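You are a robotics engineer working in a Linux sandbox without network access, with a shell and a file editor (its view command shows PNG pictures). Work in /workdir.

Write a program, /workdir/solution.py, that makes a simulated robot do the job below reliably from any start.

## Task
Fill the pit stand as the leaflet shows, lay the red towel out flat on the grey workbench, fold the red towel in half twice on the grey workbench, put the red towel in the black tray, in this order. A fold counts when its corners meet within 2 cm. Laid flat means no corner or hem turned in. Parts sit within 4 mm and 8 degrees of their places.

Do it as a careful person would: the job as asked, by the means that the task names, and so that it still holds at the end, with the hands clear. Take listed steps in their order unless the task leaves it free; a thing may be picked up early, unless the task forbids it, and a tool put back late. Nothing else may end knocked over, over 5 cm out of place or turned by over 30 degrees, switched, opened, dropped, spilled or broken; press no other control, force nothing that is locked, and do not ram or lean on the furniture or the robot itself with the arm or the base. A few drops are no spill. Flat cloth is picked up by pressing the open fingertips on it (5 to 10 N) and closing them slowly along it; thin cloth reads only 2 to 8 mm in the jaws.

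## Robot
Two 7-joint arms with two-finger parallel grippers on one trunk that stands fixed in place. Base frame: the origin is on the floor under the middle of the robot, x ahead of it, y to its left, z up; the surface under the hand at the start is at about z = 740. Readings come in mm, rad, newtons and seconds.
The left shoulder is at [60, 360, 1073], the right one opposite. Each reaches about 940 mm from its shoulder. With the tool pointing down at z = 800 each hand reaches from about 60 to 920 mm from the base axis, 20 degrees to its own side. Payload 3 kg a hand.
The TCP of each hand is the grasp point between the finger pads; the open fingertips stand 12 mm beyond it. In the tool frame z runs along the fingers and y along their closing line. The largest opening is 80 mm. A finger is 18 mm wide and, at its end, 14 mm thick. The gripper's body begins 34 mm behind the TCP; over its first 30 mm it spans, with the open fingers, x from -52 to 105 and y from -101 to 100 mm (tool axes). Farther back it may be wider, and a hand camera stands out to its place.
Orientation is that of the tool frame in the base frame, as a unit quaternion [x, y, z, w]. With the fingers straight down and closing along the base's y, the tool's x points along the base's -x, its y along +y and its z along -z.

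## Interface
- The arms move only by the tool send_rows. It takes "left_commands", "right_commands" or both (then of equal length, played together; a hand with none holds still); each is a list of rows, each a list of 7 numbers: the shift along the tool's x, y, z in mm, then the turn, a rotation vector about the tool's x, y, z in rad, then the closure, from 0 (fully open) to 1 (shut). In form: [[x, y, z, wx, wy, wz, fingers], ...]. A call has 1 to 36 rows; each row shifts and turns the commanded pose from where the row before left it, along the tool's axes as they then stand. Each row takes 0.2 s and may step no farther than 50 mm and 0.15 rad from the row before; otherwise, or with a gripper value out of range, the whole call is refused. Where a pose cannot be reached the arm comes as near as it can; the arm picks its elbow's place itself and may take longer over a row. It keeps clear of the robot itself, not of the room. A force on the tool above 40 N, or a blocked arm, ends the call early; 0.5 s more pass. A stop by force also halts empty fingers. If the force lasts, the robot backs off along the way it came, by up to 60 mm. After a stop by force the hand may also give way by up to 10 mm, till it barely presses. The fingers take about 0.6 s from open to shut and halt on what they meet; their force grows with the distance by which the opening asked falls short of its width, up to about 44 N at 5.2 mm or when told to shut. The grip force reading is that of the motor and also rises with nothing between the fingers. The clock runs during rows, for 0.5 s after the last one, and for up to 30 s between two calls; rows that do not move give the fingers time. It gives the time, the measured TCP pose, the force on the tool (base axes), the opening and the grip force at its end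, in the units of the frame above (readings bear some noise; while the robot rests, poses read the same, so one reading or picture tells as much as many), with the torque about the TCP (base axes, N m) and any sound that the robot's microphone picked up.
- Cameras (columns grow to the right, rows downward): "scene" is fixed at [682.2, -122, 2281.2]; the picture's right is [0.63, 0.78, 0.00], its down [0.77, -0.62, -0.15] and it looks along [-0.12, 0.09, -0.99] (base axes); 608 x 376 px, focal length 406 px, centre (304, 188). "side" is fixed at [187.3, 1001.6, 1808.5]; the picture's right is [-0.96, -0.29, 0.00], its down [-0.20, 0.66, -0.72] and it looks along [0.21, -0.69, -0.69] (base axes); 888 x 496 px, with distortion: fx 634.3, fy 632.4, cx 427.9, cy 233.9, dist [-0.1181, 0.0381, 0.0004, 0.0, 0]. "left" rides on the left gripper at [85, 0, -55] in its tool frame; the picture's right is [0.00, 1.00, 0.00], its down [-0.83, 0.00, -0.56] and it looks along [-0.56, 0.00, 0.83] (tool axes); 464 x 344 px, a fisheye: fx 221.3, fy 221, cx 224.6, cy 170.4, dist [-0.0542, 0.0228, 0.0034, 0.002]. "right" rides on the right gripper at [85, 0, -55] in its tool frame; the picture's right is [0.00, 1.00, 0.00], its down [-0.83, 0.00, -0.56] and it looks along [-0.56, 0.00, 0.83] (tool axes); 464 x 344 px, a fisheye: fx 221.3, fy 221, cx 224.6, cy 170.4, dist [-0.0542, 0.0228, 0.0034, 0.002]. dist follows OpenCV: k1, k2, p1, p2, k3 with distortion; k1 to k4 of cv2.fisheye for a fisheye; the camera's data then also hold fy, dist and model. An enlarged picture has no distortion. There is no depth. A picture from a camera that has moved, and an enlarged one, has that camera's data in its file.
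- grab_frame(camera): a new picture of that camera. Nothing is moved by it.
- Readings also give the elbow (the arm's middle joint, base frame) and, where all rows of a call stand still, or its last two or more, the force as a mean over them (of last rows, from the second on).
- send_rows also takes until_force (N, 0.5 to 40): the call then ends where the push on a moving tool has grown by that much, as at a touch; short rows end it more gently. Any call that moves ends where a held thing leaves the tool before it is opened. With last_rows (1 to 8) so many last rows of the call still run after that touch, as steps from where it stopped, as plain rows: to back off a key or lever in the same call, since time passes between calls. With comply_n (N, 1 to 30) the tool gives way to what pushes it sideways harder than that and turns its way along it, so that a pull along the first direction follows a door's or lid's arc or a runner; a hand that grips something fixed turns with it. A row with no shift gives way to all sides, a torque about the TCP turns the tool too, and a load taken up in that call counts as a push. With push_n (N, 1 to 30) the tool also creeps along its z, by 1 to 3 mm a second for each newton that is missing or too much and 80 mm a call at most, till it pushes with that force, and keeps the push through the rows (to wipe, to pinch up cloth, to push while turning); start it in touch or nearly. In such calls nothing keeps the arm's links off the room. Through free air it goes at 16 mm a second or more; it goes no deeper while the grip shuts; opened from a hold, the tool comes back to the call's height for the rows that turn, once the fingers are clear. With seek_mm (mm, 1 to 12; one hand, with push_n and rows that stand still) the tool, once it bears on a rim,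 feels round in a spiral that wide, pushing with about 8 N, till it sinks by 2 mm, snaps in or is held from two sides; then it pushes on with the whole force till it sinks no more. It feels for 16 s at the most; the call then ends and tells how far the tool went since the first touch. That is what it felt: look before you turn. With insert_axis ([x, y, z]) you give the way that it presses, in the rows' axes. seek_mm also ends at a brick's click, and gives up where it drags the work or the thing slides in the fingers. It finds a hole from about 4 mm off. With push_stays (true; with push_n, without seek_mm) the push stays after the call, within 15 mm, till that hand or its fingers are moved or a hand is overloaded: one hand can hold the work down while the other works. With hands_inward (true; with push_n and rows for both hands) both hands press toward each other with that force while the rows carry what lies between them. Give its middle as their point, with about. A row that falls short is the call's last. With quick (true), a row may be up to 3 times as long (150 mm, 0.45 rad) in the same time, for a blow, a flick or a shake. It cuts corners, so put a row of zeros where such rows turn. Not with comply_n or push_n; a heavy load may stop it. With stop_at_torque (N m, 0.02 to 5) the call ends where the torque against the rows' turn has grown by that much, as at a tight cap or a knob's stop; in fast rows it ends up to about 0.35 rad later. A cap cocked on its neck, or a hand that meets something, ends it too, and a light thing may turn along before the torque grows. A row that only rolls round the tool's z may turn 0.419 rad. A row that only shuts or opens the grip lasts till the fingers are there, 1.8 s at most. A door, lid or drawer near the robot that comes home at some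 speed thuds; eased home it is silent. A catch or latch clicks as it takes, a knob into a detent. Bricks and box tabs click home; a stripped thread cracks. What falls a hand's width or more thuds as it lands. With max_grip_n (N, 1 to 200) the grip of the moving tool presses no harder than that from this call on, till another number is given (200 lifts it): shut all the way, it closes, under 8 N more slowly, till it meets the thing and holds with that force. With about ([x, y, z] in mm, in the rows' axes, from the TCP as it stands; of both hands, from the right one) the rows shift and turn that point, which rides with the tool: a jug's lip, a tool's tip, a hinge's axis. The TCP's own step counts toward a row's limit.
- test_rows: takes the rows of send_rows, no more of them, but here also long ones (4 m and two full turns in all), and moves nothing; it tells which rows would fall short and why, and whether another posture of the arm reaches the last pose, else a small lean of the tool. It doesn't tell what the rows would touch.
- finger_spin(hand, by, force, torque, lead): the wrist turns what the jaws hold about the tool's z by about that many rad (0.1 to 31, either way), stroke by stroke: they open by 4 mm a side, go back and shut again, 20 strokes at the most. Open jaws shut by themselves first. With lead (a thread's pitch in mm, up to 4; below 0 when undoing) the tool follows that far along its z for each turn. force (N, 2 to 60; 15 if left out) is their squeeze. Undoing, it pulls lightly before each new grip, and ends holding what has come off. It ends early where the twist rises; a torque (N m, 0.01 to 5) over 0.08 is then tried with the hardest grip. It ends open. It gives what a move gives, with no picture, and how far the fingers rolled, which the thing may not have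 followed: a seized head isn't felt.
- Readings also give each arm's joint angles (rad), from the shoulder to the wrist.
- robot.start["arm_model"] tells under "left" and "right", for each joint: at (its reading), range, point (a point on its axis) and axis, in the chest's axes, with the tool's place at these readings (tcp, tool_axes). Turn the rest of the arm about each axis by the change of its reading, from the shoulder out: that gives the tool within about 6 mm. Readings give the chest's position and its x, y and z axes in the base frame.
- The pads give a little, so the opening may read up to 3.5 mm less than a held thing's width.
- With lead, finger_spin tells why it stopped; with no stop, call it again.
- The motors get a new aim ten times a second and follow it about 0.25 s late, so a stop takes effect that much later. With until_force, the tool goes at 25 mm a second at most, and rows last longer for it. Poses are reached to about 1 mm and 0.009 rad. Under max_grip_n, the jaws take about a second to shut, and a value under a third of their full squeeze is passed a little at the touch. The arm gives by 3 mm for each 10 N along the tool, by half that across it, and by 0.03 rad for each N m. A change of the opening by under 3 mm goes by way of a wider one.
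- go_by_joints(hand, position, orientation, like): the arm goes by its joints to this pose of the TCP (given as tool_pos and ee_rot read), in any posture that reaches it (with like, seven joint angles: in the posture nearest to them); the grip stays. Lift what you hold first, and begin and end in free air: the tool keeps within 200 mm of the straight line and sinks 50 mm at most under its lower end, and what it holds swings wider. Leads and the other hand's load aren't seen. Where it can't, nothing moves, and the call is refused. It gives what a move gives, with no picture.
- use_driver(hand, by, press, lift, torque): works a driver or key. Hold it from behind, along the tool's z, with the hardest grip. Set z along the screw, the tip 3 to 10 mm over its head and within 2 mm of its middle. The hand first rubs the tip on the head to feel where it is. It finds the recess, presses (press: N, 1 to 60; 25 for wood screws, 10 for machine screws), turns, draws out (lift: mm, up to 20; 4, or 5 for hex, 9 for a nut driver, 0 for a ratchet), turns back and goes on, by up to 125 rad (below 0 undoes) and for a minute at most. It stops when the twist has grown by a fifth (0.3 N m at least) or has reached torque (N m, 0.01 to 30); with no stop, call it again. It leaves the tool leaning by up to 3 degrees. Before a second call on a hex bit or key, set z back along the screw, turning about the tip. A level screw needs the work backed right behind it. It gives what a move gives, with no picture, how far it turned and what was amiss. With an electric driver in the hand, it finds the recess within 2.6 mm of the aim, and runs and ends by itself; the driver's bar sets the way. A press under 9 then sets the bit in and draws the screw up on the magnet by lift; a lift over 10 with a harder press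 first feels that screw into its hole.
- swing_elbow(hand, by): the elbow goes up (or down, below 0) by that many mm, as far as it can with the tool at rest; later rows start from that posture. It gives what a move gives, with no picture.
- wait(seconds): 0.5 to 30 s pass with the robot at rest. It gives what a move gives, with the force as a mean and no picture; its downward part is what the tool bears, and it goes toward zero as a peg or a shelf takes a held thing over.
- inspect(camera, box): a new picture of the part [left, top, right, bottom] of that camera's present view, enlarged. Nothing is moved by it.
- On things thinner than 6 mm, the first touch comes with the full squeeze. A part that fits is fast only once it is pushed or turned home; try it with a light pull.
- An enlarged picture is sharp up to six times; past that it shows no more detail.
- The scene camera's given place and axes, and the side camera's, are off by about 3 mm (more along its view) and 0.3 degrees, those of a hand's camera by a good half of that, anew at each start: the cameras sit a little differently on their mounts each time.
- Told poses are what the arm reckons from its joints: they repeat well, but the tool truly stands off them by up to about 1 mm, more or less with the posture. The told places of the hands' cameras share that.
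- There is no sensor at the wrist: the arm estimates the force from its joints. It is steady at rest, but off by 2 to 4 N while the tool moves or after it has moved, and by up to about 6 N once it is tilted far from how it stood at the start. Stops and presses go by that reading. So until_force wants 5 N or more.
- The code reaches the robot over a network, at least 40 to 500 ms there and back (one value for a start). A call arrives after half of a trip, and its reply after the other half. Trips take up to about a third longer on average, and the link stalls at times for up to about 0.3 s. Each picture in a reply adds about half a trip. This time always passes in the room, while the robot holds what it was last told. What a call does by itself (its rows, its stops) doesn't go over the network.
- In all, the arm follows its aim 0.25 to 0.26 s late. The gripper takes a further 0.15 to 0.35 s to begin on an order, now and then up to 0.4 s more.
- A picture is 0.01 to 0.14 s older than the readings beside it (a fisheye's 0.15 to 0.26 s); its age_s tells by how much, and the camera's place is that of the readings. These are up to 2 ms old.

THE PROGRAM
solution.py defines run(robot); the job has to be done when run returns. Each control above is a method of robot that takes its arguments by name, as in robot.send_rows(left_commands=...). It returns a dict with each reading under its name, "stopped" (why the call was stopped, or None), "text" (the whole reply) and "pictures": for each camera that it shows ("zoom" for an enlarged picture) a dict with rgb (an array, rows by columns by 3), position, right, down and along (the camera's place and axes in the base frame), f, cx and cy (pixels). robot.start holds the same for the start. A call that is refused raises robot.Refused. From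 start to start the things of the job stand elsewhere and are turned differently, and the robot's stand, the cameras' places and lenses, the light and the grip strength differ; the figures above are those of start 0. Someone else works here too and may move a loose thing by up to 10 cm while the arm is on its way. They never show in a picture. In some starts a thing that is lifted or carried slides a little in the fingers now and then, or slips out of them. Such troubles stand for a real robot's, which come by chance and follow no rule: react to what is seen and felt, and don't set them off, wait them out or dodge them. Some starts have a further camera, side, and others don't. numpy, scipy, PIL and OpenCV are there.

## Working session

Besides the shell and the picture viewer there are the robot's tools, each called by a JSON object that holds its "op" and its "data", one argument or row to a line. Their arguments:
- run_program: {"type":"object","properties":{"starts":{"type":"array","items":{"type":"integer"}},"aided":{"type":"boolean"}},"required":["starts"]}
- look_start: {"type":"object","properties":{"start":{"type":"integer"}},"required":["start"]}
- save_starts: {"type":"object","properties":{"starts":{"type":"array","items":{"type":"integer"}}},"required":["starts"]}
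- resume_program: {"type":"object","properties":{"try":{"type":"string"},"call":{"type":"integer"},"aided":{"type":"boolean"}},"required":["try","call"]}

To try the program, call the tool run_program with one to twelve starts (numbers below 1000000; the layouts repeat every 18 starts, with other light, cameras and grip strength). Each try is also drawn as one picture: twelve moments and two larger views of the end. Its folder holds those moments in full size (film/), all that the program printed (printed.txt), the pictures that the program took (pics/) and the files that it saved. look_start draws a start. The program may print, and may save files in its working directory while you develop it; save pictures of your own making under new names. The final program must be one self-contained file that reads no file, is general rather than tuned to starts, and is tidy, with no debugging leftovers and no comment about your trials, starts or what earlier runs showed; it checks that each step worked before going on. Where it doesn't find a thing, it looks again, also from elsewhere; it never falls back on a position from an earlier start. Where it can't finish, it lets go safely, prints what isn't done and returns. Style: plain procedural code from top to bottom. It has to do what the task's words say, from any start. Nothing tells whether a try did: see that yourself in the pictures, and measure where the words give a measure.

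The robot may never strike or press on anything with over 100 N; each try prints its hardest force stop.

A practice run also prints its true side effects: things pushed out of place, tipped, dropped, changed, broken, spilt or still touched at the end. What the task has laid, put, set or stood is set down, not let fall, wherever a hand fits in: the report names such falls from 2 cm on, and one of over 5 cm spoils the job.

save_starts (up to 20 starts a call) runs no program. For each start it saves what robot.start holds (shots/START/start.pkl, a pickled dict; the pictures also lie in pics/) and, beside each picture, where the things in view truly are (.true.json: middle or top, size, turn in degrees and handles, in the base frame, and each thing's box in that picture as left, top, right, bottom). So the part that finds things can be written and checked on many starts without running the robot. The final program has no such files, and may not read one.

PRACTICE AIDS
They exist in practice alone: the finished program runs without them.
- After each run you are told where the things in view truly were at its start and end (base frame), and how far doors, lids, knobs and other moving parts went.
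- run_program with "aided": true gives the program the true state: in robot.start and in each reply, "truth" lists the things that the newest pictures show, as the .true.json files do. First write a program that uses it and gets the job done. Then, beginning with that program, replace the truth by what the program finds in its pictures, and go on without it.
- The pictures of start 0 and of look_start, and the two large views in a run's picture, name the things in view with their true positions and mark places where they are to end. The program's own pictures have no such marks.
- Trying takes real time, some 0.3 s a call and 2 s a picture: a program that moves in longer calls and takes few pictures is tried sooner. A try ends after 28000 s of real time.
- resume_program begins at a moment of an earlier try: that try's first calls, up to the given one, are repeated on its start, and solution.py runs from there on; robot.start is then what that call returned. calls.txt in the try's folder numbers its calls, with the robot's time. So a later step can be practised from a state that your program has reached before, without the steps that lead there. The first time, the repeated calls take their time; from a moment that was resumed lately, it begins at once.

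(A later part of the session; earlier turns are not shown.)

```bash
cd /workdir; head -c 29000 src/g_towel.py
```

```text
# ---------------------------------------------------------------- handling the towel

INSET = 16.0
PINCH_HOVER = 110.0
GENTLE_GRIP = 15.0
HANG = 250.0
# By the layers that are pinched at a hem (0: only the topmost, away from the hem): the opening, the hand's slant,
# and the length of cloth that the fingers gather.
PINCH_OPENING = {0: 28.0, 1: 44.0, 2: 44.0, 4: 60.0}
SLANT = {0: 0.0, 1: 4.5, 2: 9.0, 4: 13.5}
GATHERED = {1: 33.0, 2: 42.0}


def strokes(path, outward, onward, layers, every=1, slants=0.0, **notes):
    """The ways for a hand to pinch so many layers at a hem and take its fingertips along a path.

    One finger comes down beside the hem, on its outward side; the hand slants so that this finger reaches the bench.
    A slant is a level vector: where the hand's top goes, and by how many degrees. In the end the hand leaves onward
    and upward. The planner gets only every so many poses of the path.
    """
    options, outward, slants = [], np.broadcast_to(outward, np.shape(path)), np.zeros(np.shape(path)) + slants
    slants[0] = SLANT[layers] * outward[0]
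    for side, lean in itertools.product((-90, 90), (0, -8, 8, -16, 16, -24, 22)):
        course = [shift(place) @ turn(np.cross(UP, slant), length(slant))
                  @ pointing_down(np.zeros(3), heading(out) + side, lean) @ shift(0, 0, -12)
                  for place, out, slant in zip(path, outward, slants)]
        poses = [raised(course[0], PINCH_HOVER), *course[::every], shift(22 * onward + 80 * UP) @ course[-1]]
        options.append(dict(notes, opening=PINCH_OPENING[layers], course=np.array(course), onward=onward, lean=(side, lean),
                            poses=poses, cost=(abs(lean) + length(slants[-1])) / 8))
    return options


def plan_strokes(options, ignore=()):
    """The best way for each of the hands to make one of its strokes; None if there is none."""
    opening = next(iter(options.values()))[0]['opening']
    if len(options) == 2:
        best = best_pair(options, opening, ignore)
        return best and {hand: best[hand] for hand in HANDS}
    (hand, choices), = options.items()
    ways = ways_to_do(hand, choices, opening, ignore, S['parked'][OTHER[hand]])
    return {hand: ways[0]} if ways else None


def plan_for_either_hand(options):
    plans = [(plan[hand]['cost'], plan) for hand in HANDS for plan in [plan_strokes({hand: options})] if plan]
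    return min(plans, key=lambda entry: entry[0], default=(0, None))[1]


def go_by_corner(hand, stroke, towel, corner, drawn=0):
    """Shifts the stroke to where the hand sees the corner, which may have been drawn along."""
    before = stroke.get('shifted', np.zeros(3))
    stroke['shifted'] = corner_shift(hand, towel, corner, before + drawn)
    stroke['course'] = shift(stroke['shifted'] - before) @ stroke['course']


def pinch(plan, towel, above=10.0):
    """Pinches the towel where the planned strokes begin; the fingertips feel their way down from so far above."""
    for hand in reversed(plan):
        travel(hand, plan[hand]['joints'][0])
    move({hand: [stroke['opening']] for hand, stroke in plan.items()})
    for hand, stroke in plan.items():
        go_by_corner(hand, stroke, towel, stroke['corner'])
    tools = {hand: stroke['course'][0] @ shift(0, 0, -above) for hand, stroke in plan.items()}
    move({hand: [raised(tool, 20), tool] for hand, tool in tools.items()}, pace=20.0)
    for hand, stroke in plan.items():
        corner_shift(hand, towel, stroke['corner'], stroke['shifted'])
    S['strokes'] = {hand: stroke['course'][:1] for hand, stroke in plan.items()}
    for force in (7.0, 9.0, 10.0):
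        move({hand: int(3 + 0.4 * above) * [plan[hand]['opening']] + 6 * [0.0] for hand in tools},
             push_n=force, max_grip_n=GENTLE_GRIP)
        log('pinched', [(h, plan[h]['lean'], pose_of(h)[2, 3], width_of(h)) for h in tools])
        tools = {hand: tool for hand, tool in tools.items() if width_of(hand) < 1.0}
        if not tools:
            return
        move({hand: [plan[hand]['opening'], pose_of(hand) @ shift(0, 0, -6), plan[hand]['opening']] for hand in tools})
    raise Trouble('the fingers do not catch the towel')


def follow(plan, *stretch, pace=25.0):
    """Takes the pinched towel along a stretch of the planned strokes; tells whether it is still in the fingers."""
    S['strokes'] = {hand: stroke['course'] for hand, stroke in plan.items()}
    move({hand: stroke['course'][slice(*stretch)] for hand, stroke in plan.items()}, pace=pace)
    return min(map(width_of, plan)) > 1.0


def release(plan, sense=1):
    """Opens the fingers gently, tips the gathered hem over and rises."""
    move({hand: [width_of(hand) + wider for wider in (6, 13, 20)] for hand in plan})
    S['strokes'] = {}
    move({hand: [shift(sense * on * stroke['onward'] + up * UP) @ pose_of(hand) for on, up in ((0, 6), (22, 12), (22, 80))]
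          for hand, stroke in plan.items()}, pace=15.0)


def set_towel_down():
    """Takes what the fingers hold of the towel to the end of their strokes, and lets go of it there."""
    if S['strokes']:
        passed = max(length(place_of(course - pose_of(hand))).argmin() for hand, course in S['strokes'].items())
        move({hand: course[passed:] for hand, course in S['strokes'].items()}, pace=20.0, may_stop=True)
        move({hand: [20.0, 32.0] for hand in S['strokes']}, may_stop=True)
        S['strokes'] = {}
    for hand in HANDS:
        rise(hand)


# ---------------------------------------------------------------- folding

def arc(begin, end):
    """The way of a hem that is folded over. It comes down at a low angle, so that the cloth stays taut."""
    angle = np.linspace(0, np.pi, 13)[:, None]
    left = (1 + np.cos(angle)) / 2
    return end - left * (end - begin) + np.minimum(0.38 * np.sin(angle), 0.55 * left) * length(end - begin) * UP


def plan_fold(corners, layers):
    """The strokes that fold one layer from right to left, or two layers away from the robot; None if there are none.

    The first fold is shifted ahead a little, since its upper layer gains length on the inside of the second.
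    """
    corners, ahead = (np.roll(corners, -1, 0), 7 * unit(corners[3] - corners[0])) if layers == 1 else (corners, 0)
    options = {}
    for hand, (corner, goal, beside, across) in (('left', corners[[0, 3, 1, 2]]), ('right', corners[[1, 2, 0, 3]])):
        onward = unit(goal - corner)
        path = arc(corner + INSET * (onward + unit(beside - corner)),
                   goal + ahead - GATHERED[layers] * onward + INSET * unit(across - goal) + (2 * LAYER * layers - 1) * UP)
        options[hand] = strokes(path, -onward, onward, layers, 6, corner=corner, goal=goal)
    return plan_strokes(options)


def fold(towel):
    """Folds the towel in half; on the way the hands look where the corners have to go."""
    plan = plan_fold(quadrangle(towel), towel['layers'])
    if not plan:
        S['sheet'] = None
        return lay_flat(towel)
    pinch(plan, towel)
    peek('pinched')
    if not follow(plan, 1, 5):
        follow(plan, 3, None, -1)
        return release(plan, -1)
    peek('early', 'left')
    follow(plan, 5, 10)
    S['folds'] += 1
    S['corners laid'] = [(stroke['goal'], 0.0) for stroke in plan.values()]
    for hand, stroke in plan.items():
        go_by_corner(hand, stroke, towel, stroke['goal'], -10 * stroke['onward'])
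    peek('mid')
    follow(plan, 10, None, pace=15.0)
    peek('end')
    return release(plan)


# ---------------------------------------------------------------- making room

def sheet_edge(sheet):
    corners = rectangle(sheet, TOWEL_SIZE)
    return np.linspace(corners, np.roll(corners, 1, 0), 12).reshape(-1, 3)


def tray_aside(edges, clearance):
    """How far to the right the tray has to go to clear each of the edges; infinite if the bench ends before."""
    tray = S['poses']['tray']
    most = carry(inverse(S['poses']['bench']), solid_of('tray', tray))[:, 1].min() + BENCH_SIZE[1] / 2 - 10
    asides = np.arange(0, max(most, 1), 10)
    local = (edges + asides[:, None, None, None] * (0, 1, 0) - place_of(tray)) @ tray[:3, :3]
    enough = length(np.maximum(np.abs(local[..., :2]) - TRAY_SIZE / 2, 0)).min(-1) > clearance
    return np.where(enough.any(0), asides[enough.argmax(0)], np.inf)


def can_fold_on(sheet, aside, size):
    """Tells whether both folds can be made on a towel of this size."""
    tray = S['poses']['tray']
    note('tray', 'tray', shift(0, -aside, 0) @ tray)
    able = (plan_fold(rectangle(sheet @ shift(6, size[1] / 2 - 74, 0), (size[0], 148)), 2)
            and plan_fold(rectangle(sheet @ shift(6, 0, 0), size), 1))
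    note('tray', 'tray', tray)
    return bool(able)


def choose_sheet():
    """Where the towel is to be laid flat."""
    middle = place_of(S['poses']['bench'])
    sheets = np.array([shift(at_height(middle + (x, y, 0), CLOTH_Z)) @ turn(UP, angle)
                       for x in range(-250, -120, 10) for y in range(-280, -60, 10) for angle in range(-16, 17, 8)])
    edges = np.array([sheet_edge(sheet) for sheet in sheets])
    aside = tray_aside(edges, 40)
    balls = np.vstack([carry(pointing_down((x, 146, 14), 90, 8), HAND_BALLS[:, :3]) for x in (-135, 122)])
    balls = np.array([carry(sheet, balls) for sheet in sheets])
    hand_room = np.min([(distance_to(name, balls) - np.tile(HAND_BALLS[:, 3], 2)).min(1)
                        for name in S['obstacles'] if name != 'tray'], 0)
    room = free_room(edges, ['tray']).min(1)
    room_ahead = free_room(edges + (HANG - 150) * sheets[:, None, :3, 0], ['tray']).min(1)
    cost = (length((place_of(sheets) - (530, -90, CLOTH_Z)) / 70) ** 2 + [abs(heading(sheet[:3, 0]) + 5) / 8 for sheet in sheets]
            + 3 * gap_cost(room - 6) + np.maximum(30 - hand_room, 0) / 4 + 8 * (hand_room < 0) + np.maximum(-room_ahead, 0) / 5
            + 2 * (aside > 0) + aside / 60 + 50 * (room < 6))
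    likely = []
    while len(likely) < 20 and np.isfinite(cost.min()):
        likely.append(cost.argmin())
        cost += 5 * (length(edges - edges[likely[-1]]).max(1) < 20)
    for spare, best in itertools.product(((30, 12), (14, 8), (2, 2)), likely):
        if can_fold_on(sheets[best], aside[best], TOWEL_SIZE + spare):
            log('sheet', spare, likely.index(best), place_of(sheets[best]) - middle, round(heading(sheets[best][:3, 0])), 'aside', aside[best], 'room %.0f hand %.0f' % (room[best], hand_room[best]))
            return sheets[best]
    raise Trouble('there is no room to lay the towel flat')


def find_tray(views):
    """Finds the tray anew in the first of the views that shows it; tells how far it is from where it was thought to be."""
    before = S['poses']['tray']
    for view in views:
        pose, share = refine(view, SHAPES['tray'], before, ON_THE_LEVEL, 5.0)
        log('tray share', view['camera'], share, place_of(pose - before))
        if share < 0.55:
            pose = find_large(view, 'tray') if 'along' not in view else None
        if pose is not None:
            note('tray', 'tray', pose)
            return place_of(pose - before)
    raise Trouble('the tray is not seen')


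def look_at_tray(hand):
    return find_tray(itertools.chain([look(hand, solid_of('tray', S['poses']['tray']))], clear_views()))


def slide_tray(by, towel):
    """Takes the tray by its rim, clear of the towel, and slides it; keeps how far it has been slid in all."""
    tray, options = S['poses']['tray'], []
    for quarter, half in enumerate(np.tile(TRAY_SIZE / 2, 2)):
        side = tray @ turn(UP, 90 * quarter)
        begin = carry(side, (half + 3.5, 0, 18))
        dislike = 3 * abs(side[:3, 1] @ unit(by)) + max(35 - length((towel['rim'] - begin)[:, :2]).min(), 0) / 2
        options += [dict(o, cost=o['cost'] + dislike, outward=side[:3, 0])
                    for o in strokes([begin, begin + by], side[:3, 0], np.zeros(3), 0)]
    plan = plan_strokes({'right': options}, ['tray'])
    if not plan:
        raise Trouble('the tray cannot be slid')
    travel('right', plan['right']['joints'][0])
    move({'right': [26.0]})
    offset = look_at_tray('right')
    if length(offset) > 12 or length(joints_of('right') - plan['right']['joints'][0]) > 0.3:
        return
    begin, end = shift(offset) @ plan['right']['course']
    move({'right': [raised(begin, 20)]}, pace=20.0)
    if lower_to_touch('right', begin, 8.0) and pose_of('right')[2, 3] > begin[2, 3] + 6:
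        raise Trouble('the hand met something at the rim of the tray')
    inward = shift(-5 * plan['right']['outward'])
    for steps in ([8.0, 0.0, 0.0, 0.0], [inward @ end], [18.0], [inward @ raised(end, 80)]):
        move({'right': steps}, pace=15.0, may_stop=True, max_grip_n=200.0)
    note('tray', 'tray', shift(by) @ S['poses']['tray'])
    S['tray slid'] = S['tray slid'] + by
    S['tray slid'] = S['tray slid'] + look_at_tray('right')
    log('tray slid', S['tray slid'])


# ---------------------------------------------------------------- laying the towel flat

def corner_pinch(corner, toward, layers):
    """Where to pinch a corner, and the way out across the hem that runs most nearly in that direction."""
    hem, other = sorted(corner['hems'], key=lambda hem: -hem @ toward)
    inward = unit(other - (other @ hem) * hem)
    return corner['place'] + INSET * (1 if layers else 2) * (inward + hem * (1 + max(other @ hem, 0))), -inward


def drag_closer(towel, corner, layers):
    """Pulls the towel by a corner toward the near left of its place; False if no hand can."""
    by, options = carry(S['sheet'], (-40, 110, 0)) - corner['place'], []
    by = unit(by) * min(length(by), 260)
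    for toward in corner['hems']:
        begin, outward = corner_pinch(corner, toward, layers)
        options += strokes([begin, begin + 45 * UP, begin + 0.8 * by + 40 * UP, begin + by + 3 * UP],
                           outward, outward, layers, corner=corner['place'])
    plan = length(by) > 50 and plan_for_either_hand(options)
    if plan:
        log('drag', list(plan), by)
        pinch(plan, towel, 10.0 if layers else 22.0)
        follow(plan, 1, None)
        release(plan)
        S['corners laid'] = [(corner['place'] + by, corner['doubt'] - 1)]
    return bool(plan)


def plan_spread(sheet, corners, layers):
    """The strokes that lift the towel by two corners, let it hang and draw it down onto the bench; or None.

    They go farther than the towel is long: the drag pulls out pleats, and a hem that has turned under.
    """
    across = corners['left']['place'] - corners['right']['place']
    options, span, ahead = {}, length(across) - 2 * INSET, sheet[:3, 0]
    for hand in HANDS:
        begin, outward = corner_pinch(corners[hand], -SIDE[hand] * across, layers)
        slack, taut = SIDE[hand] * min(span - 20, 230) / 2, SIDE[hand] * (TOWEL_SIZE[1] / 2 - INSET - 1.5)
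        path = carry(sheet, [(HANG, slack, 330), (HANG, taut, 330), (HANG - 4, taut, 295), (HANG - 70, taut, 245),
                             (65, taut, 140), (-40, taut, 45), (-114, taut, 3)])
        options[hand] = strokes([begin, begin + 170 * UP, *path], 2 * [outward] + 7 * [np.sign(outward @ np.cross(across, UP)) * ahead],
                                -ahead, layers, 2, np.outer((0, 0, 22, 22, 22, 18, 10, 0, 0), -ahead), corner=corners[hand]['place'])
    return plan_strokes(options)


def spread(towel, corners, layers):
    """Spreads the towel by two corners; False if the hands can't."""
    plan = plan_spread(S['sheet'], corners, layers)
    if not plan:
        return False
    log('spread', layers)
    pinch(plan, towel, 10.0 if layers else 22.0)
    S['spreads'] += 1
    follow(plan, 1, 3, pace=30.0)
    if move({hand: [plan[hand]['course'][3]] for hand in HANDS}, pace=5.0, may_stop=True, until_force=7.0):
        for hand, stroke in plan.items():
            short = place_of(pose_of(hand) - stroke['course'][3])
            stroke['course'] = shift(short + 2 * unit(short)) @ stroke['course']
    follow(plan, 4, None)
    log('pinched widths', width_of('left'), width_of('right'))
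    release(plan)
    S['corners laid'] = [(place_of(stroke['course'][-1]) + 25 * stroke['onward'], corners[hand]['doubt'] + 0.5)
                         for hand, stroke in plan.items()]
    return True


def lay_flat(towel):
    """One step toward a flat towel: makes room, pulls it within reach, or spreads it by two corners."""
    if S['sheet'] is None:
        S['sheet'] = choose_sheet()
    if tray_aside(sheet_edge(S['sheet'])[None], 32)[0]:
        aside = tray_aside(sheet_edge(S['sheet'])[None], 40)[0]
        if np.isinf(aside):
            S['sheet'] = None
            raise Trouble('the tray is in the way')
        return slide_tray(np.array([0, -aside, 0.0]), towel)

    def doubt(pair):
        across = pair[0]['place'] - pair[1]['place']
        return (pair[0]['doubt'] + pair[1]['doubt'] + max(length(across) - 335, 150 - length(across), 0) / 10
                + abs(wrap(heading(across) - 90)) / 90 + S['spreads'] * S['chance'].random())

    stacked = shortfall(towel) < 40 and towel['size'].prod() < 0.7 * TOWEL_SIZE.prod()
    layers = 0 if S['spreads'] and stacked else 1
    S['folds'] = None
    pairs = sorted(((doubt(pair), *pair) for pair in itertools.permutations(towel['corners'], 2)
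                    if pair[0]['place'][1] > pair[1]['place'][1] - 100), key=lambda entry: entry[0])
    log('pairs', [(round(d, 1), l['place'][:2].astype(int), r['place'][:2].astype(int)) for d, l, r in pairs[:3]])
    while pairs:
        likely = [entry for entry in pairs if entry[0] < pairs[0][0] + 1.5]
        pairs = pairs[len(likely):]
        if (any(spread(towel, {'left': left, 'right': right}, layers) for _, left, right in likely)
                or any(drag_closer(towel, corner, layers) for corner in likely[0][1:])):
            S['in tray'] = False
            return None
    raise Trouble('no hand can get at a corner of the towel')


# ---------------------------------------------------------------- putting the towel away

def put_in_tray(towel):
    """Draws the folded towel by its closed corner over a corner of the tray.

    Its open corners trail on the bench and over the rim, which keeps them together.
    """
    tray = max((raised_to(S['poses']['tray'], BENCH_Z) @ turn(UP, 45 + 90 * quarter) for quarter in range(4)),
               key=lambda pose: pose[:3, 0] @ way(-135))
    onward = tray[:3, 0]
    apex = towel['rim'][np.argmax(towel['rim'] @ onward)]
    outward = unit(apex - towel['rim'].mean(0))
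    begin = apex - 22 * outward + 6 * UP
    stations = [(x, 0, z) for x, z in ((-175, 55), (-110, 62), (0, 50)) if x > carry(inverse(tray), begin)[0] + 20]
    path = [begin, begin + 28 * UP, *carry(tray, stations + [(50, 0, 38), (62, 0, 24)])]
    plan = plan_for_either_hand([option for slant in (0, 15) for option in strokes(
        path, 2 * [outward] + (len(path) - 2) * [onward], onward, 4, slants=-slant * onward, corner=apex)])
    if not plan:
        return slide_tray(np.array([45.0, 0, 0]), towel) if S['tray slid'][0] < 60 else lay_flat(towel)
    hand, = plan
    pinch(plan, towel, 16.0)
    peek('held', hand)
    follow(plan, 1, 3, pace=12.0)
    view = look(hand, solid_of('tray', S['poses']['tray'])); tw('at rim')
    log('tray share at rim', refine(view, SHAPES['tray'], S['poses']['tray'], ON_THE_LEVEL, 5.0, screens=fingers_of(hand))[1])
    S['in tray'] = True
    follow(plan, 3, None, pace=12.0)
    return release(plan)


def is_in_tray(towel):
    return (np.abs(carry(inverse(S['poses']['tray']), towel['rim'])[:, :2]) < TRAY_SIZE / 2 + 8).all()


def tend_towel():
    """Looks how far the towel has got and takes the next step; tells whether all is done."""
    towel = see_towel(2 ** (S['folds'] or 0))
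    tw('seen'); log('size', towel['size'], 'short %.0f' % shortfall(towel))
    if S['folds'] and not S['in tray']:
        look_down_on(towel['pose'], towel['size']); tw('top')
    if lies_flat(towel):
        S.update({'folds': 0, 'spreads': 1, 'flat size': towel['size']})
        fold(dict(towel, layers=1))
    elif S['folds'] and lies_folded(towel, S['flat size'] / (1, 2)):
        S['folds'] = 1
        fold(dict(towel, layers=2))
    elif S['folds'] != 2 or not lies_folded(towel, S['flat size'] / 2):
        lay_flat(towel)
    elif not is_in_tray(towel):
        put_in_tray(towel)
    elif length(S['tray slid']) > 20:
        slide_tray(-S['tray slid'], towel)
    else:
        return True
    return False


def begin_with_towel():
    forget('towel')
    S.update({'folds': None, 'spreads': 0, 'sheet': None, 'corners laid': [], 'strokes': {},
              'tray slid': np.zeros(3), 'in tray': False})
```

```bash
cd /workdir; tail -c +29001 src/g_towel.py; cat src/dev.py src/x2.py; cat mk
```

```text
import pickle, time
np.set_printoptions(precision=1, suppress=True, linewidth=200)
def log(*a):
    with open('log.txt','a') as f: print('%6.1f #%d'%(S['now'].get('time_s',0),S.get('ncall',0)),*a,file=f)
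_call=call
def call(control,**a):
    S['ncall']=S.get('ncall',0)+1
    r=_call(control,**a)
    if control!='inspect':
        with open('joints.txt','a') as f: print(S['ncall'],r['time_s'],control[:4],*[x for h in HANDS for x in (np.round(r[h+'_joint angles'],2).tolist(),np.round(r[h+'_tool_pos']).astype(int).tolist(),r[h+'_width'],int(length(r[h+'_ft_force'])))],file=f)
    if r.get('time_s',0)>PAR.get('cap',1e9): raise TimeoutError
    for l in r['text'].split('\n'):
        if not l.startswith(('left_','right_','time_s','chest','left joints','right joints','stops so','hardest press')) and len(l)>6 and 'of its own' not in l: log('  >>',control,l[:260])
    if r.get('truth'): S['lasttruth']=r['truth']
    for t in r.get('truth') or []:
        S.setdefault('truth',{})[t['name']]=t
    return r
def keep(v):
    S['nview']=n=S.get('nview',0)+1; v['n']=n
    pickle.dump(dict(v,truth=S.get('lasttruth'),now={k:x for k,x in S['now'].items() if k not in('pictures','text','arm_model','truth')}),open('v%03d.pkl'%n,'wb')); log('view',n,v['camera'])
    return v
_look=look; _chart=chart
def look(*a,**k): return keep(_look(*a,**k))
def chart(*a,**k): return keep(_chart(*a,**k))
import traceback
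def _wrap(name,after):
    f=globals()[name]
    def g(*a,**k):
        r=f(*a,**k); after(r,*a,**k); return r
    globals()[name]=g
_wrap('find_part',lambda r,v,p,*a,**k: log('find',p['name'],v['camera'],'%.2f'%S['score'],None if r is None else (carry(r,middle_of(SHAPES[p['kind']])),r[:3,2])))
_pick=pick
def pick(*a): log('plan',S['plan']); return _pick(*a)
_wrap('look_at_held',lambda r,h: log('held',h,S['score'],'w %.1f'%width_of(h),place_of(S['held'][h][1]),S['held'][h][1][:3,2]*57.3,err(S['held'][h][0],r,pose_of(h))))
def err(part,pose,tool):
    c=carry(pose,middle_of(SHAPES[part['kind']])); ts=[t for t in S.get('lasttruth') or [] if part['kind'] in t['name']]
    if not ts: return ''
    t=min(ts,key=lambda t:length(t['centre']-c)); tilt=np.degrees(np.arccos(np.clip(pose[2,2],-1,1)))
    return 'err %.1f %.1f %.1f / %.0f'%(*((c-t['centre'])@tool[:3,:3]),min(tilt-t['tilt'],tilt-180+t['tilt'],key=abs))
PAR={}
def tw(tag):
    t=[t for t in S.get('lasttruth') or [] if t['name']=='red towel']
    if t:
        c=np.array(t[0]['own_corners']); d=length(c[:,None,:2]-c[None,:,:2])
        log('TOWEL',tag,t[0]['lies_open'],'top',t[0]['top_z'],c.astype(int).tolist(),np.sort(d[np.triu_indices(4,1)]).round())
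def peek(tag,hand=None):
    hand=hand or max(HANDS,key=lambda h:pose_of(h)[0,3]-pose_of(h)[2,3]); keep(enlarge(hand,(90,50),(360,290))); tw(tag)
def dump():
    pickle.dump({k:v for k,v in S.items() if k not in('robot','now','cameras')},open('S%d.pkl'%S['ncall'],'wb'))
_tend=tend_towel
def tend_towel(): log('STEP'); dump(); return _tend()
def run(robot):
    prepare(robot); read_cameras(); list_parts()
    pickle.dump(robot.start,open('start.pkl','wb'))
    PAR['cap']=800
    try:
        survey(); look_down_on_stand()
        for p in S['parts'][:5]:
            if centre_of(p)[1]<S['poses']['bench'][1,3]+215: persist(seat_part,free_hands,p)
        begin_with_towel(); persist(tend_towel,set_towel_down); log('DONE')
    except Exception as e: log(traceback.format_exc()); print(repr(e))
#!/bin/bash
cd /workdir; : > solution.py; for p in "$@"; do cat src/$p.py >> solution.py; done; python3 -m py_compile solution.py
```

```bash
cd /workdir; cat src/b_cam.py src/d_scene.py
```

```text
# ---------------------------------------------------------------- cameras

def camera_pose(picture):
    return frame(picture['position'], picture['down'], picture['along'])


def read_cameras():
    pictures = S['robot'].start['pictures']
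    S['cameras'] = {name: dict(p, pose=camera_pose(p)) for name, p in pictures.items()}
    S['fixed'] = [name for name in ('scene', 'side') if name in pictures]
    S['mount'] = {h: inverse(pose_of(h)) @ S['cameras'][h]['pose'] for h in HANDS}
    S['drift'] = {name: np.zeros(3) for name in pictures}


def project(view, points):
    local = (np.asarray(points, float) - view['pose'][:3, 3]) @ view['pose'][:3, :3]
    if view.get('model') == 'fisheye':
        off_axis = length(local[..., :2]) + 1e-9
        angle = np.arctan2(off_axis, local[..., 2])
        scale = angle * np.polyval([*view['dist'][::-1], 1], angle ** 2) / off_axis
    else:
        scale = 1 / np.maximum(local[..., 2], 1.0)
        if view.get('model') == 'radial':
            scale = scale * np.polyval([*view['dist'][1::-1], 1], (length(local[..., :2]) * scale) ** 2)
    return local[..., :2] * scale[..., None] * (view['f'], view.get('fy', view['f'])) + (view['cx'], view['cy']) - 0.5


def rays(view, pixels):
    flat = (np.asarray(pixels, float) + 0.5 - (view['cx'], view['cy'])) / view['f']
    return unit(flat @ view['pose'][:3, :2].T + view['pose'][:3, 2])


def on_level(view, pixels, z):
    """Where the pixels of an enlarged picture lie on the level plane at height z."""
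    ray, eye = rays(view, pixels), place_of(view['pose'])
    return eye + ray * (z - eye[2]) / np.minimum(ray[..., 2:], -1e-3)


def present_view(camera):
    told = pose_of(camera) @ S['mount'][camera] if camera in HANDS else S['cameras'][camera]['pose']
    return dict(S['cameras'][camera], pose=told @ shift(S['drift'][camera]))


def box_about(camera, points):
    """The box of the camera's present view that holds the points."""
    whole = present_view(camera)
    pixels, size = project(whole, points), np.array(whole['rgb'].shape[1::-1])
    low = np.clip(pixels.min(0), 0, size - 24)
    return low, np.clip(pixels.max(0), low + 24, size)


def enlarge(camera, low, high):
    view = call('inspect', camera=camera, box=[int(v) for v in (*low, *high)])['pictures']['zoom']
    return dict(view, camera=camera, pose=camera_pose(view) @ shift(S['drift'][camera]))


def look(camera, points):
    """An enlarged picture that shows the points."""
    return enlarge(camera, *box_about(camera, points))


def chart(camera, low, high, zoom=3.0):
    """Enlarged pictures, joined into a view straight down, 1 mm a pixel on the bench."""
    eye = place_of(present_view(camera)['pose'])
    view = {'camera': camera, 'pose': frame(eye, [-1, 0, 0], -UP), 'f': eye[2] - BENCH_Z,
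            'cx': high[1] - eye[1], 'cy': high[0] - eye[0]}
    pixels = np.dstack(np.meshgrid(np.arange(high[1] - low[1]), np.arange(high[0] - low[0])))
    bench = on_level(view, pixels, BENCH_Z)
    view['rgb'] = np.zeros(bench.shape, np.uint8)
    first, last = box_about(camera, bench[::20, ::20].reshape(-1, 3))
    tile = np.array(S['cameras'][camera]['rgb'].shape[1::-1]) / zoom
    counts = np.ceil((last - first) / tile / 0.93).astype(int)
    for corner in itertools.product(*map(np.linspace, first, np.maximum(last - tile, 0), counts)):
        part = enlarge(camera, corner, np.minimum(corner + tile, tile * zoom))
        source = project(part, bench)
        shown = in_picture(part, source) & (carry(inverse(part['pose']), bench)[..., 2] > 50)
        view['rgb'][shown] = sample(part['rgb'], source)[shown]
    return view


def in_picture(view, pixels, border=2):
    return ((pixels >= border) & (pixels <= np.array(view['rgb'].shape[1::-1]) - 1 - border)).all(-1)


def sample(image, pixels):
    """The image's values at pixels of any shape, between the pixel centres too."""
    grid = np.asarray(pixels, np.float32).reshape(len(pixels), -1, 2)
    values = cv2.remap(image, grid, None, cv2.INTER_LINEAR, borderMode=cv2.BORDER_REPLICATE)
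    return values.reshape(np.shape(pixels)[:-1] + image.shape[2:])


# ---------------------------------------------------------------- what is where

# The parts in the order of the leaflet's steps, each with its hole as the leaflet shows it from above.
LEAFLET = [('red', 'tube', -77.7, 26.6), ('yellow', 'tube', -35.8, 26.6), ('green', 'tube', 6.1, 26.6),
           ('black', 'battery', 46, 26.6), ('black', 'battery', 83.9, 26.6),
           ('purple', 'driver', -85.8, -27.1), ('orange', 'driver', -42.9, -27.1), ('teal', 'driver', 0, -27.1),
           ('pink', 'driver', 42.9, -27.1), ('silver', 'driver', 85.8, -27.1)]
HOLE_DEPTH = 17.0
BENCH_SIZE = np.array([820.0, 1230.0])
TRAY_SIZE = np.array([220.0, 210.0])
WHOLE_BENCH = (220, -720), (1120, 740)
LARGE_THINGS = {'stand': 'blue', 'board': 'wood', 'tray': 'black', 'leaflet': 'blue'}
# The boxes that the arms keep clear of. Those of the bench are the walls beside and behind it.
BULK = {'tube': [(np.eye(4), (25, 25, 53), 12.5), (np.eye(4), (15, 15, 67), 7.5), (np.eye(4), (5, 5, 78), 2.5)],
        'battery': [(np.eye(4), (18, 33, 58))], 'driver': [(np.eye(4), (19, 19, 92), 9.5)],
        'stand': [(np.eye(4), (210, 104, STAND_HEIGHT))], 'board': [(shift(0, 0, -40), (240, 180, 1))],
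        'tray': [(np.eye(4), (220, 210, 1)), (shift(108, 0, 0), (4, 210, 30)), (shift(-108, 0, 0), (4, 210, 30)),
                 (shift(0, 103, 0), (220, 4, 30)), (shift(0, -103, 0), (220, 4, 30))],
        'leaflet': [(turn([1, 0, 0], LEAFLET_SLOPE - 90) @ shift(0, 45, 0), (445, 110, 320)),
                    (shift(0, 110, 0), (440, 200, 20))],
        'bench': [(shift(0, -720, -700), (3000, 220, 3000)), (shift(515, 0, -700), (220, 3000, 3000))]}
ON_BACK, ON_SIDE = turn([1, 0, 0], 90), turn([0, 1, 0], 90)
RESTS = {'tube': [(np.eye(4), [0]), (raised(ON_BACK, 12.5), range(0, 360, 10))],
         'battery': [(np.eye(4), range(0, 180, 10)), (raised(ON_BACK, 16.5), range(0, 360, 10)),
                     (raised(ON_SIDE, 9), range(0, 360, 10))],
         'driver': [(raised(ON_BACK, 8.25), range(0, 360, 6))],
         'stand': [(np.eye(4), range(0, 360, 4))], 'board': [(np.eye(4), range(0, 180, 4))],
         'tray': [(np.eye(4), range(0, 180, 4))], 'leaflet': [(np.eye(4), range(-150, -28, 4))],
         'bench': [(np.eye(4), np.arange(-6, 6, 0.25))]}
SURE_SCORE = {'tube': 0.57, 'battery': 0.62, 'driver': 0.64}
ON_THE_LEVEL = np.array([10, 10, 0, 0, 0, .3])


def list_parts():
    S['poses'], S['held'], S['seen by'] = {}, {}, {}
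    S['parts'] = [{'name': f'{colour} {kind} for hole {number}', 'colour': colour, 'kind': kind, 'seated': False,
                   'let go': False, 'not at': [], 'hole': shift(x, y, STAND_HEIGHT)}
                  for number, (colour, kind, x, y) in enumerate(LEAFLET, 1)]


def seat_of(part, stand=None):
    """The pose of the part when it sits in its hole."""
    return raised((S['poses']['stand'] if stand is None else stand) @ part['hole'], -HOLE_DEPTH)


def stand_shape():
    return SHAPES['stand'] + [('mark', carry(p['hole'], RIMS[p['kind']])) for p in S['parts'] if not p['seated']]


def centre_of(part):
    return carry(S['poses'][part['name']], middle_of(SHAPES[part['kind']]))


def solid_of(kind, pose):
    return carry(pose, np.vstack([corners for _, corners in SHAPES[kind]]))


def apart(kind, a, b):
    """How far any point of the thing moves from one pose to the other."""
    return length(solid_of(kind, a) - solid_of(kind, b)).max()


def note(name, kind, pose):
    """Keeps where a thing is, also as an obstacle."""
    S['poses'][name] = pose
    S['obstacles'][name] = [block(pose @ foot, *form) for foot, *form in BULK[kind]]
    for part in S['parts']:
        if kind == 'stand' and part['seated']:
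            note(part['name'], part['kind'], seat_of(part))


def note_heap(name, view, pixels, height):
    """Keeps a heap of cloth as an obstacle, made of the largest circles that fit into its patch of a chart."""
    mask = np.zeros(view['rgb'].shape[:2], np.uint8)
    mask[tuple(pixels.T[::-1])] = 1
    depth = ndimage.distance_transform_edt(ndimage.binary_fill_holes(ndimage.binary_closing(mask, iterations=8)))
    S['obstacles'][name] = []
    while depth.max() > 8 and len(S['obstacles'][name]) < 12:
        _, radius, _, pixel = cv2.minMaxLoc(depth)
        size = 2 * radius, 2 * radius, min(height, radius + 12)
        S['obstacles'][name].append(block(shift(on_level(view, pixel, BENCH_Z)), size, radius))
        cv2.circle(depth, pixel, int(radius * 0.9), 0, -1)


def forget(name):
    S['poses'].pop(name, None)
    S['obstacles'].pop(name, None)


def level_distance(name, places):
    """How far the places are from the ground that a thing stands on."""
    heights = {pose[2, 3] for pose, _, _ in S['obstacles'][name]}
    return np.min([distance_to(name, places * (1, 1, 0) + z * UP) for z in heights], 0)


def bench_margin(places):
    """How far inside the bench's edge the places are."""
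    return (BENCH_SIZE / 2 - np.abs(carry(inverse(S['poses']['bench']), places)[..., :2])).min(-1)


def free_room(places, ignore=()):
    """How far the places on the bench are from its edge and from all that is on it."""
    return np.min([bench_margin(places)] + [level_distance(n, places) for n in S['obstacles'] if n not in ignore], 0)


def floor_at(place):
    """The height of what a loose part rests on at this place."""
    for name, height in (('stand', STAND_HEIGHT), ('board', BOARD_HEIGHT), ('tray', 4.0)):
        if name in S['obstacles'] and level_distance(name, place) < 5:
            return BENCH_Z + height
    return BENCH_Z


def middle_place(view):
    return on_level(view, np.array(view['rgb'].shape[1::-1]) / 2, BENCH_Z + 20)


def blank(view, points):
    """Rules out what lies within the points' outline in a view with feature maps."""
    if carry(inverse(view['pose']), points)[:, 2].min() > 20:
        hull = cv2.convexHull(np.round(project(view, points)).astype(np.int32))
        cv2.fillConvexPoly(view['maps'], hull, (0, 0, 0, 0))


def likely_places(view, blur, height, count, background=1.0):
    """The places where a patch, some four times the blur across, stands out most by the colour sought."""
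    own = view['maps'][..., 0].copy()
    relief = cv2.GaussianBlur(own, (0, 0), blur) - background * cv2.GaussianBlur(own, (0, 0), 2.5 * blur)
    peaks = np.argwhere((relief == ndimage.maximum_filter(relief, 6 * blur)) & (relief > 0.04))
    peaks = peaks[np.argsort(-relief[tuple(peaks.T)])[:count]]
    return list(on_level(view, peaks[:, ::-1], BENCH_Z + height))


def find_bench(view):
    maps = features(view, 'pale', middle_place(view), 3.0)
    score, pose = search(maps, SHAPES['bench'], RESTS['bench'], middle_place(view), 160)
    return pose if score > 0.15 else None


def find_large(view, kind):
    """The pose of the stand, the board, the tray or the leaflet in the view, or None."""
    shape = stand_shape() if kind == 'stand' else SHAPES[kind]
    maps = features(view, LARGE_THINGS[kind], middle_place(view), 3.0)
    if kind == 'leaflet' and 'stand' in S['poses']:
        blank(maps, solid_of('stand', S['poses']['stand']))
    found = [search(maps, shape, RESTS[kind], place, 200 if kind == 'leaflet' else 90)
             for place in likely_places(maps, 12, middle_of(shape)[2], 2, 0.5)]
    score, pose = max(found, key=lambda entry: entry[0], default=(0, None))
    return refine(view, shape, pose, ON_THE_LEVEL, 4.0)[0] if score > 0.48 else None


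def find_part(view, part, near=None, reach=25.0, lenience=0.0):
    """The pose of a loose part near a place, or anywhere on a chart; None if it is not seen."""
    shape, maps = SHAPES[part['kind']], features(view, part['colour'], middle_place(view), 1.1)
    before_leaflet = -6 if part['kind'] == 'driver' else 45
    blank(maps, solid_of('leaflet', S['poses']['leaflet'] @ shift(on_leaflet((0, before_leaflet))[0])))
    for twin in S['parts']:
        if twin is not part and twin['colour'] == part['colour'] and twin['name'] in S['poses']:
            blank(maps, solid_of(twin['kind'], S['poses'][twin['name']]))
    places = [(near, reach)]
    if near is None:
        pixels = np.dstack(np.meshgrid(*map(np.arange, maps['maps'].shape[1::-1])))
        maps['maps'] *= (bench_margin(on_level(maps, pixels, BENCH_Z + 30)) > -25)[..., None]
        for pose in part['not at']:
            blank(maps, solid_of(part['kind'], pose))
        places = [(place, reach) for place in likely_places(maps, 7, 25, 8)]
        if part['colour'] == 'silver':
            places = [(middle_place(view), 600), (place_of(S['poses'].get('board', S['poses']['bench'])), 130)]
    found = [search(maps, shape, RESTS[part['kind']], *place, floor_at) for place in places]
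    score, pose = max(found, key=lambda entry: entry[0], default=(0, None))
    S['score'] = score
    if score < SURE_SCORE[part['kind']] - lenience:
        return None
    return refine(view, shape, pose, ON_THE_LEVEL)[0]


def charts(zoom=3.0, area=WHOLE_BENCH):
    """Charts of the bench, one after the other: from the fixed cameras, then from the hands held over it."""
    for camera in S['fixed']:
        yield chart(camera, *area, zoom)
    for hand, aside in (('left', -180), ('left', 40), ('right', 150)):
        try:
            park(OTHER[hand])
            rise(hand)
            lookout = pointing_down(shoulder(hand) + (440, aside, 70), 0, -30)
            go_to_one_of(hand, [{'poses': [lookout @ turn(UP, spin)], 'cost': abs(spin) / 30} for spin in (-60, -30, 30, 60)])
        except Trouble:
            continue
        yield chart(hand, *area, 2.0)


def survey():
    """Finds all that is not known: the large things and the loose parts."""
    for hand in HANDS:
        calibrate(hand)
        park(hand, off_the_bench=True)
        calibrate(hand)
    for view in charts():
        for kind in ['bench', *LARGE_THINGS]:
            if kind not in S['poses']:
                pose = find_bench(view) if kind == 'bench' else find_large(view, kind)
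                if pose is not None:
                    note(kind, kind, pose)
                    S['seen by'][kind] = view['camera']
        heaps = patches(coloured(balanced(view), 'orange') > 0.3)
        if 'shirt' not in S['obstacles'] and heaps and len(heaps[0]) > 6000:
            note_heap('shirt', view, heaps[0], 70)
            S['seen by']['shirt'] = view['camera']
        heaps = patches(coloured(balanced(view), 'red') > 0.3)
        if 'towel' not in S['obstacles'] and heaps and len(heaps[0]) > 6000:
            note_heap('towel', view, heaps[0], 60)
            S['seen by']['towel'] = view['camera']
        if 'bench' not in S['poses'] or 'leaflet' not in S['poses']:
            continue
        for part in S['parts']:
            pose = None if part['name'] in S['poses'] else find_part(view, part)
            if pose is not None:
                note(part['name'], part['kind'], pose)
                S['seen by'][part['name']] = view['camera']
        if all(name in S['poses'] for name in [*LARGE_THINGS, *(p['name'] for p in S['parts'])]):
            return


def calibrate(hand):
    """Finds how far the hand's camera sits off its told place, by where it sees the open fingers' pads."""
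    if S['drift'][hand].any() or width_of(hand) < FULL_OPENING - 1:
        return
    tool = pose_of(hand)
    view = look(hand, carry(tool, box_corners((0, 0, 4), (24, 118, 30))))
    starts = [shift(deeper * unit(place_of(tool - view['pose']))) @ tool for deeper in range(-12, 13, 3)]
    fits = [refine(view, SHAPES['pads'], start, np.array([8, 8, 8, 0, 0, 0]), 1.5)
            for start in best_matches(view, SHAPES['pads'], 'black', starts, 0.6)]
    pose, share = max(fits, key=lambda fit: fit[1])
    log('calibrate', hand, share, place_of(pose - tool) @ view['pose'][:3, :3])
    if share > 0.6:
        S['drift'][hand] = place_of(tool - pose) @ view['pose'][:3, :3]


def correct_drift(camera, drift):
    """Shifts a fixed camera, and all that it has found, by what it was seen to be off."""
    if camera in HANDS or length(drift) > 25:
        return
    S['drift'][camera] = S['drift'][camera] + drift @ S['cameras'][camera]['pose'][:3, :3]
    for name in S['obstacles']:
        if S['seen by'].get(name) == camera:
            S['obstacles'][name] = [(shift(drift) @ pose, *form) for pose, *form in S['obstacles'][name]]
            if name in S['poses']:
                S['poses'][name] = shift(drift) @ S['poses'][name]
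```

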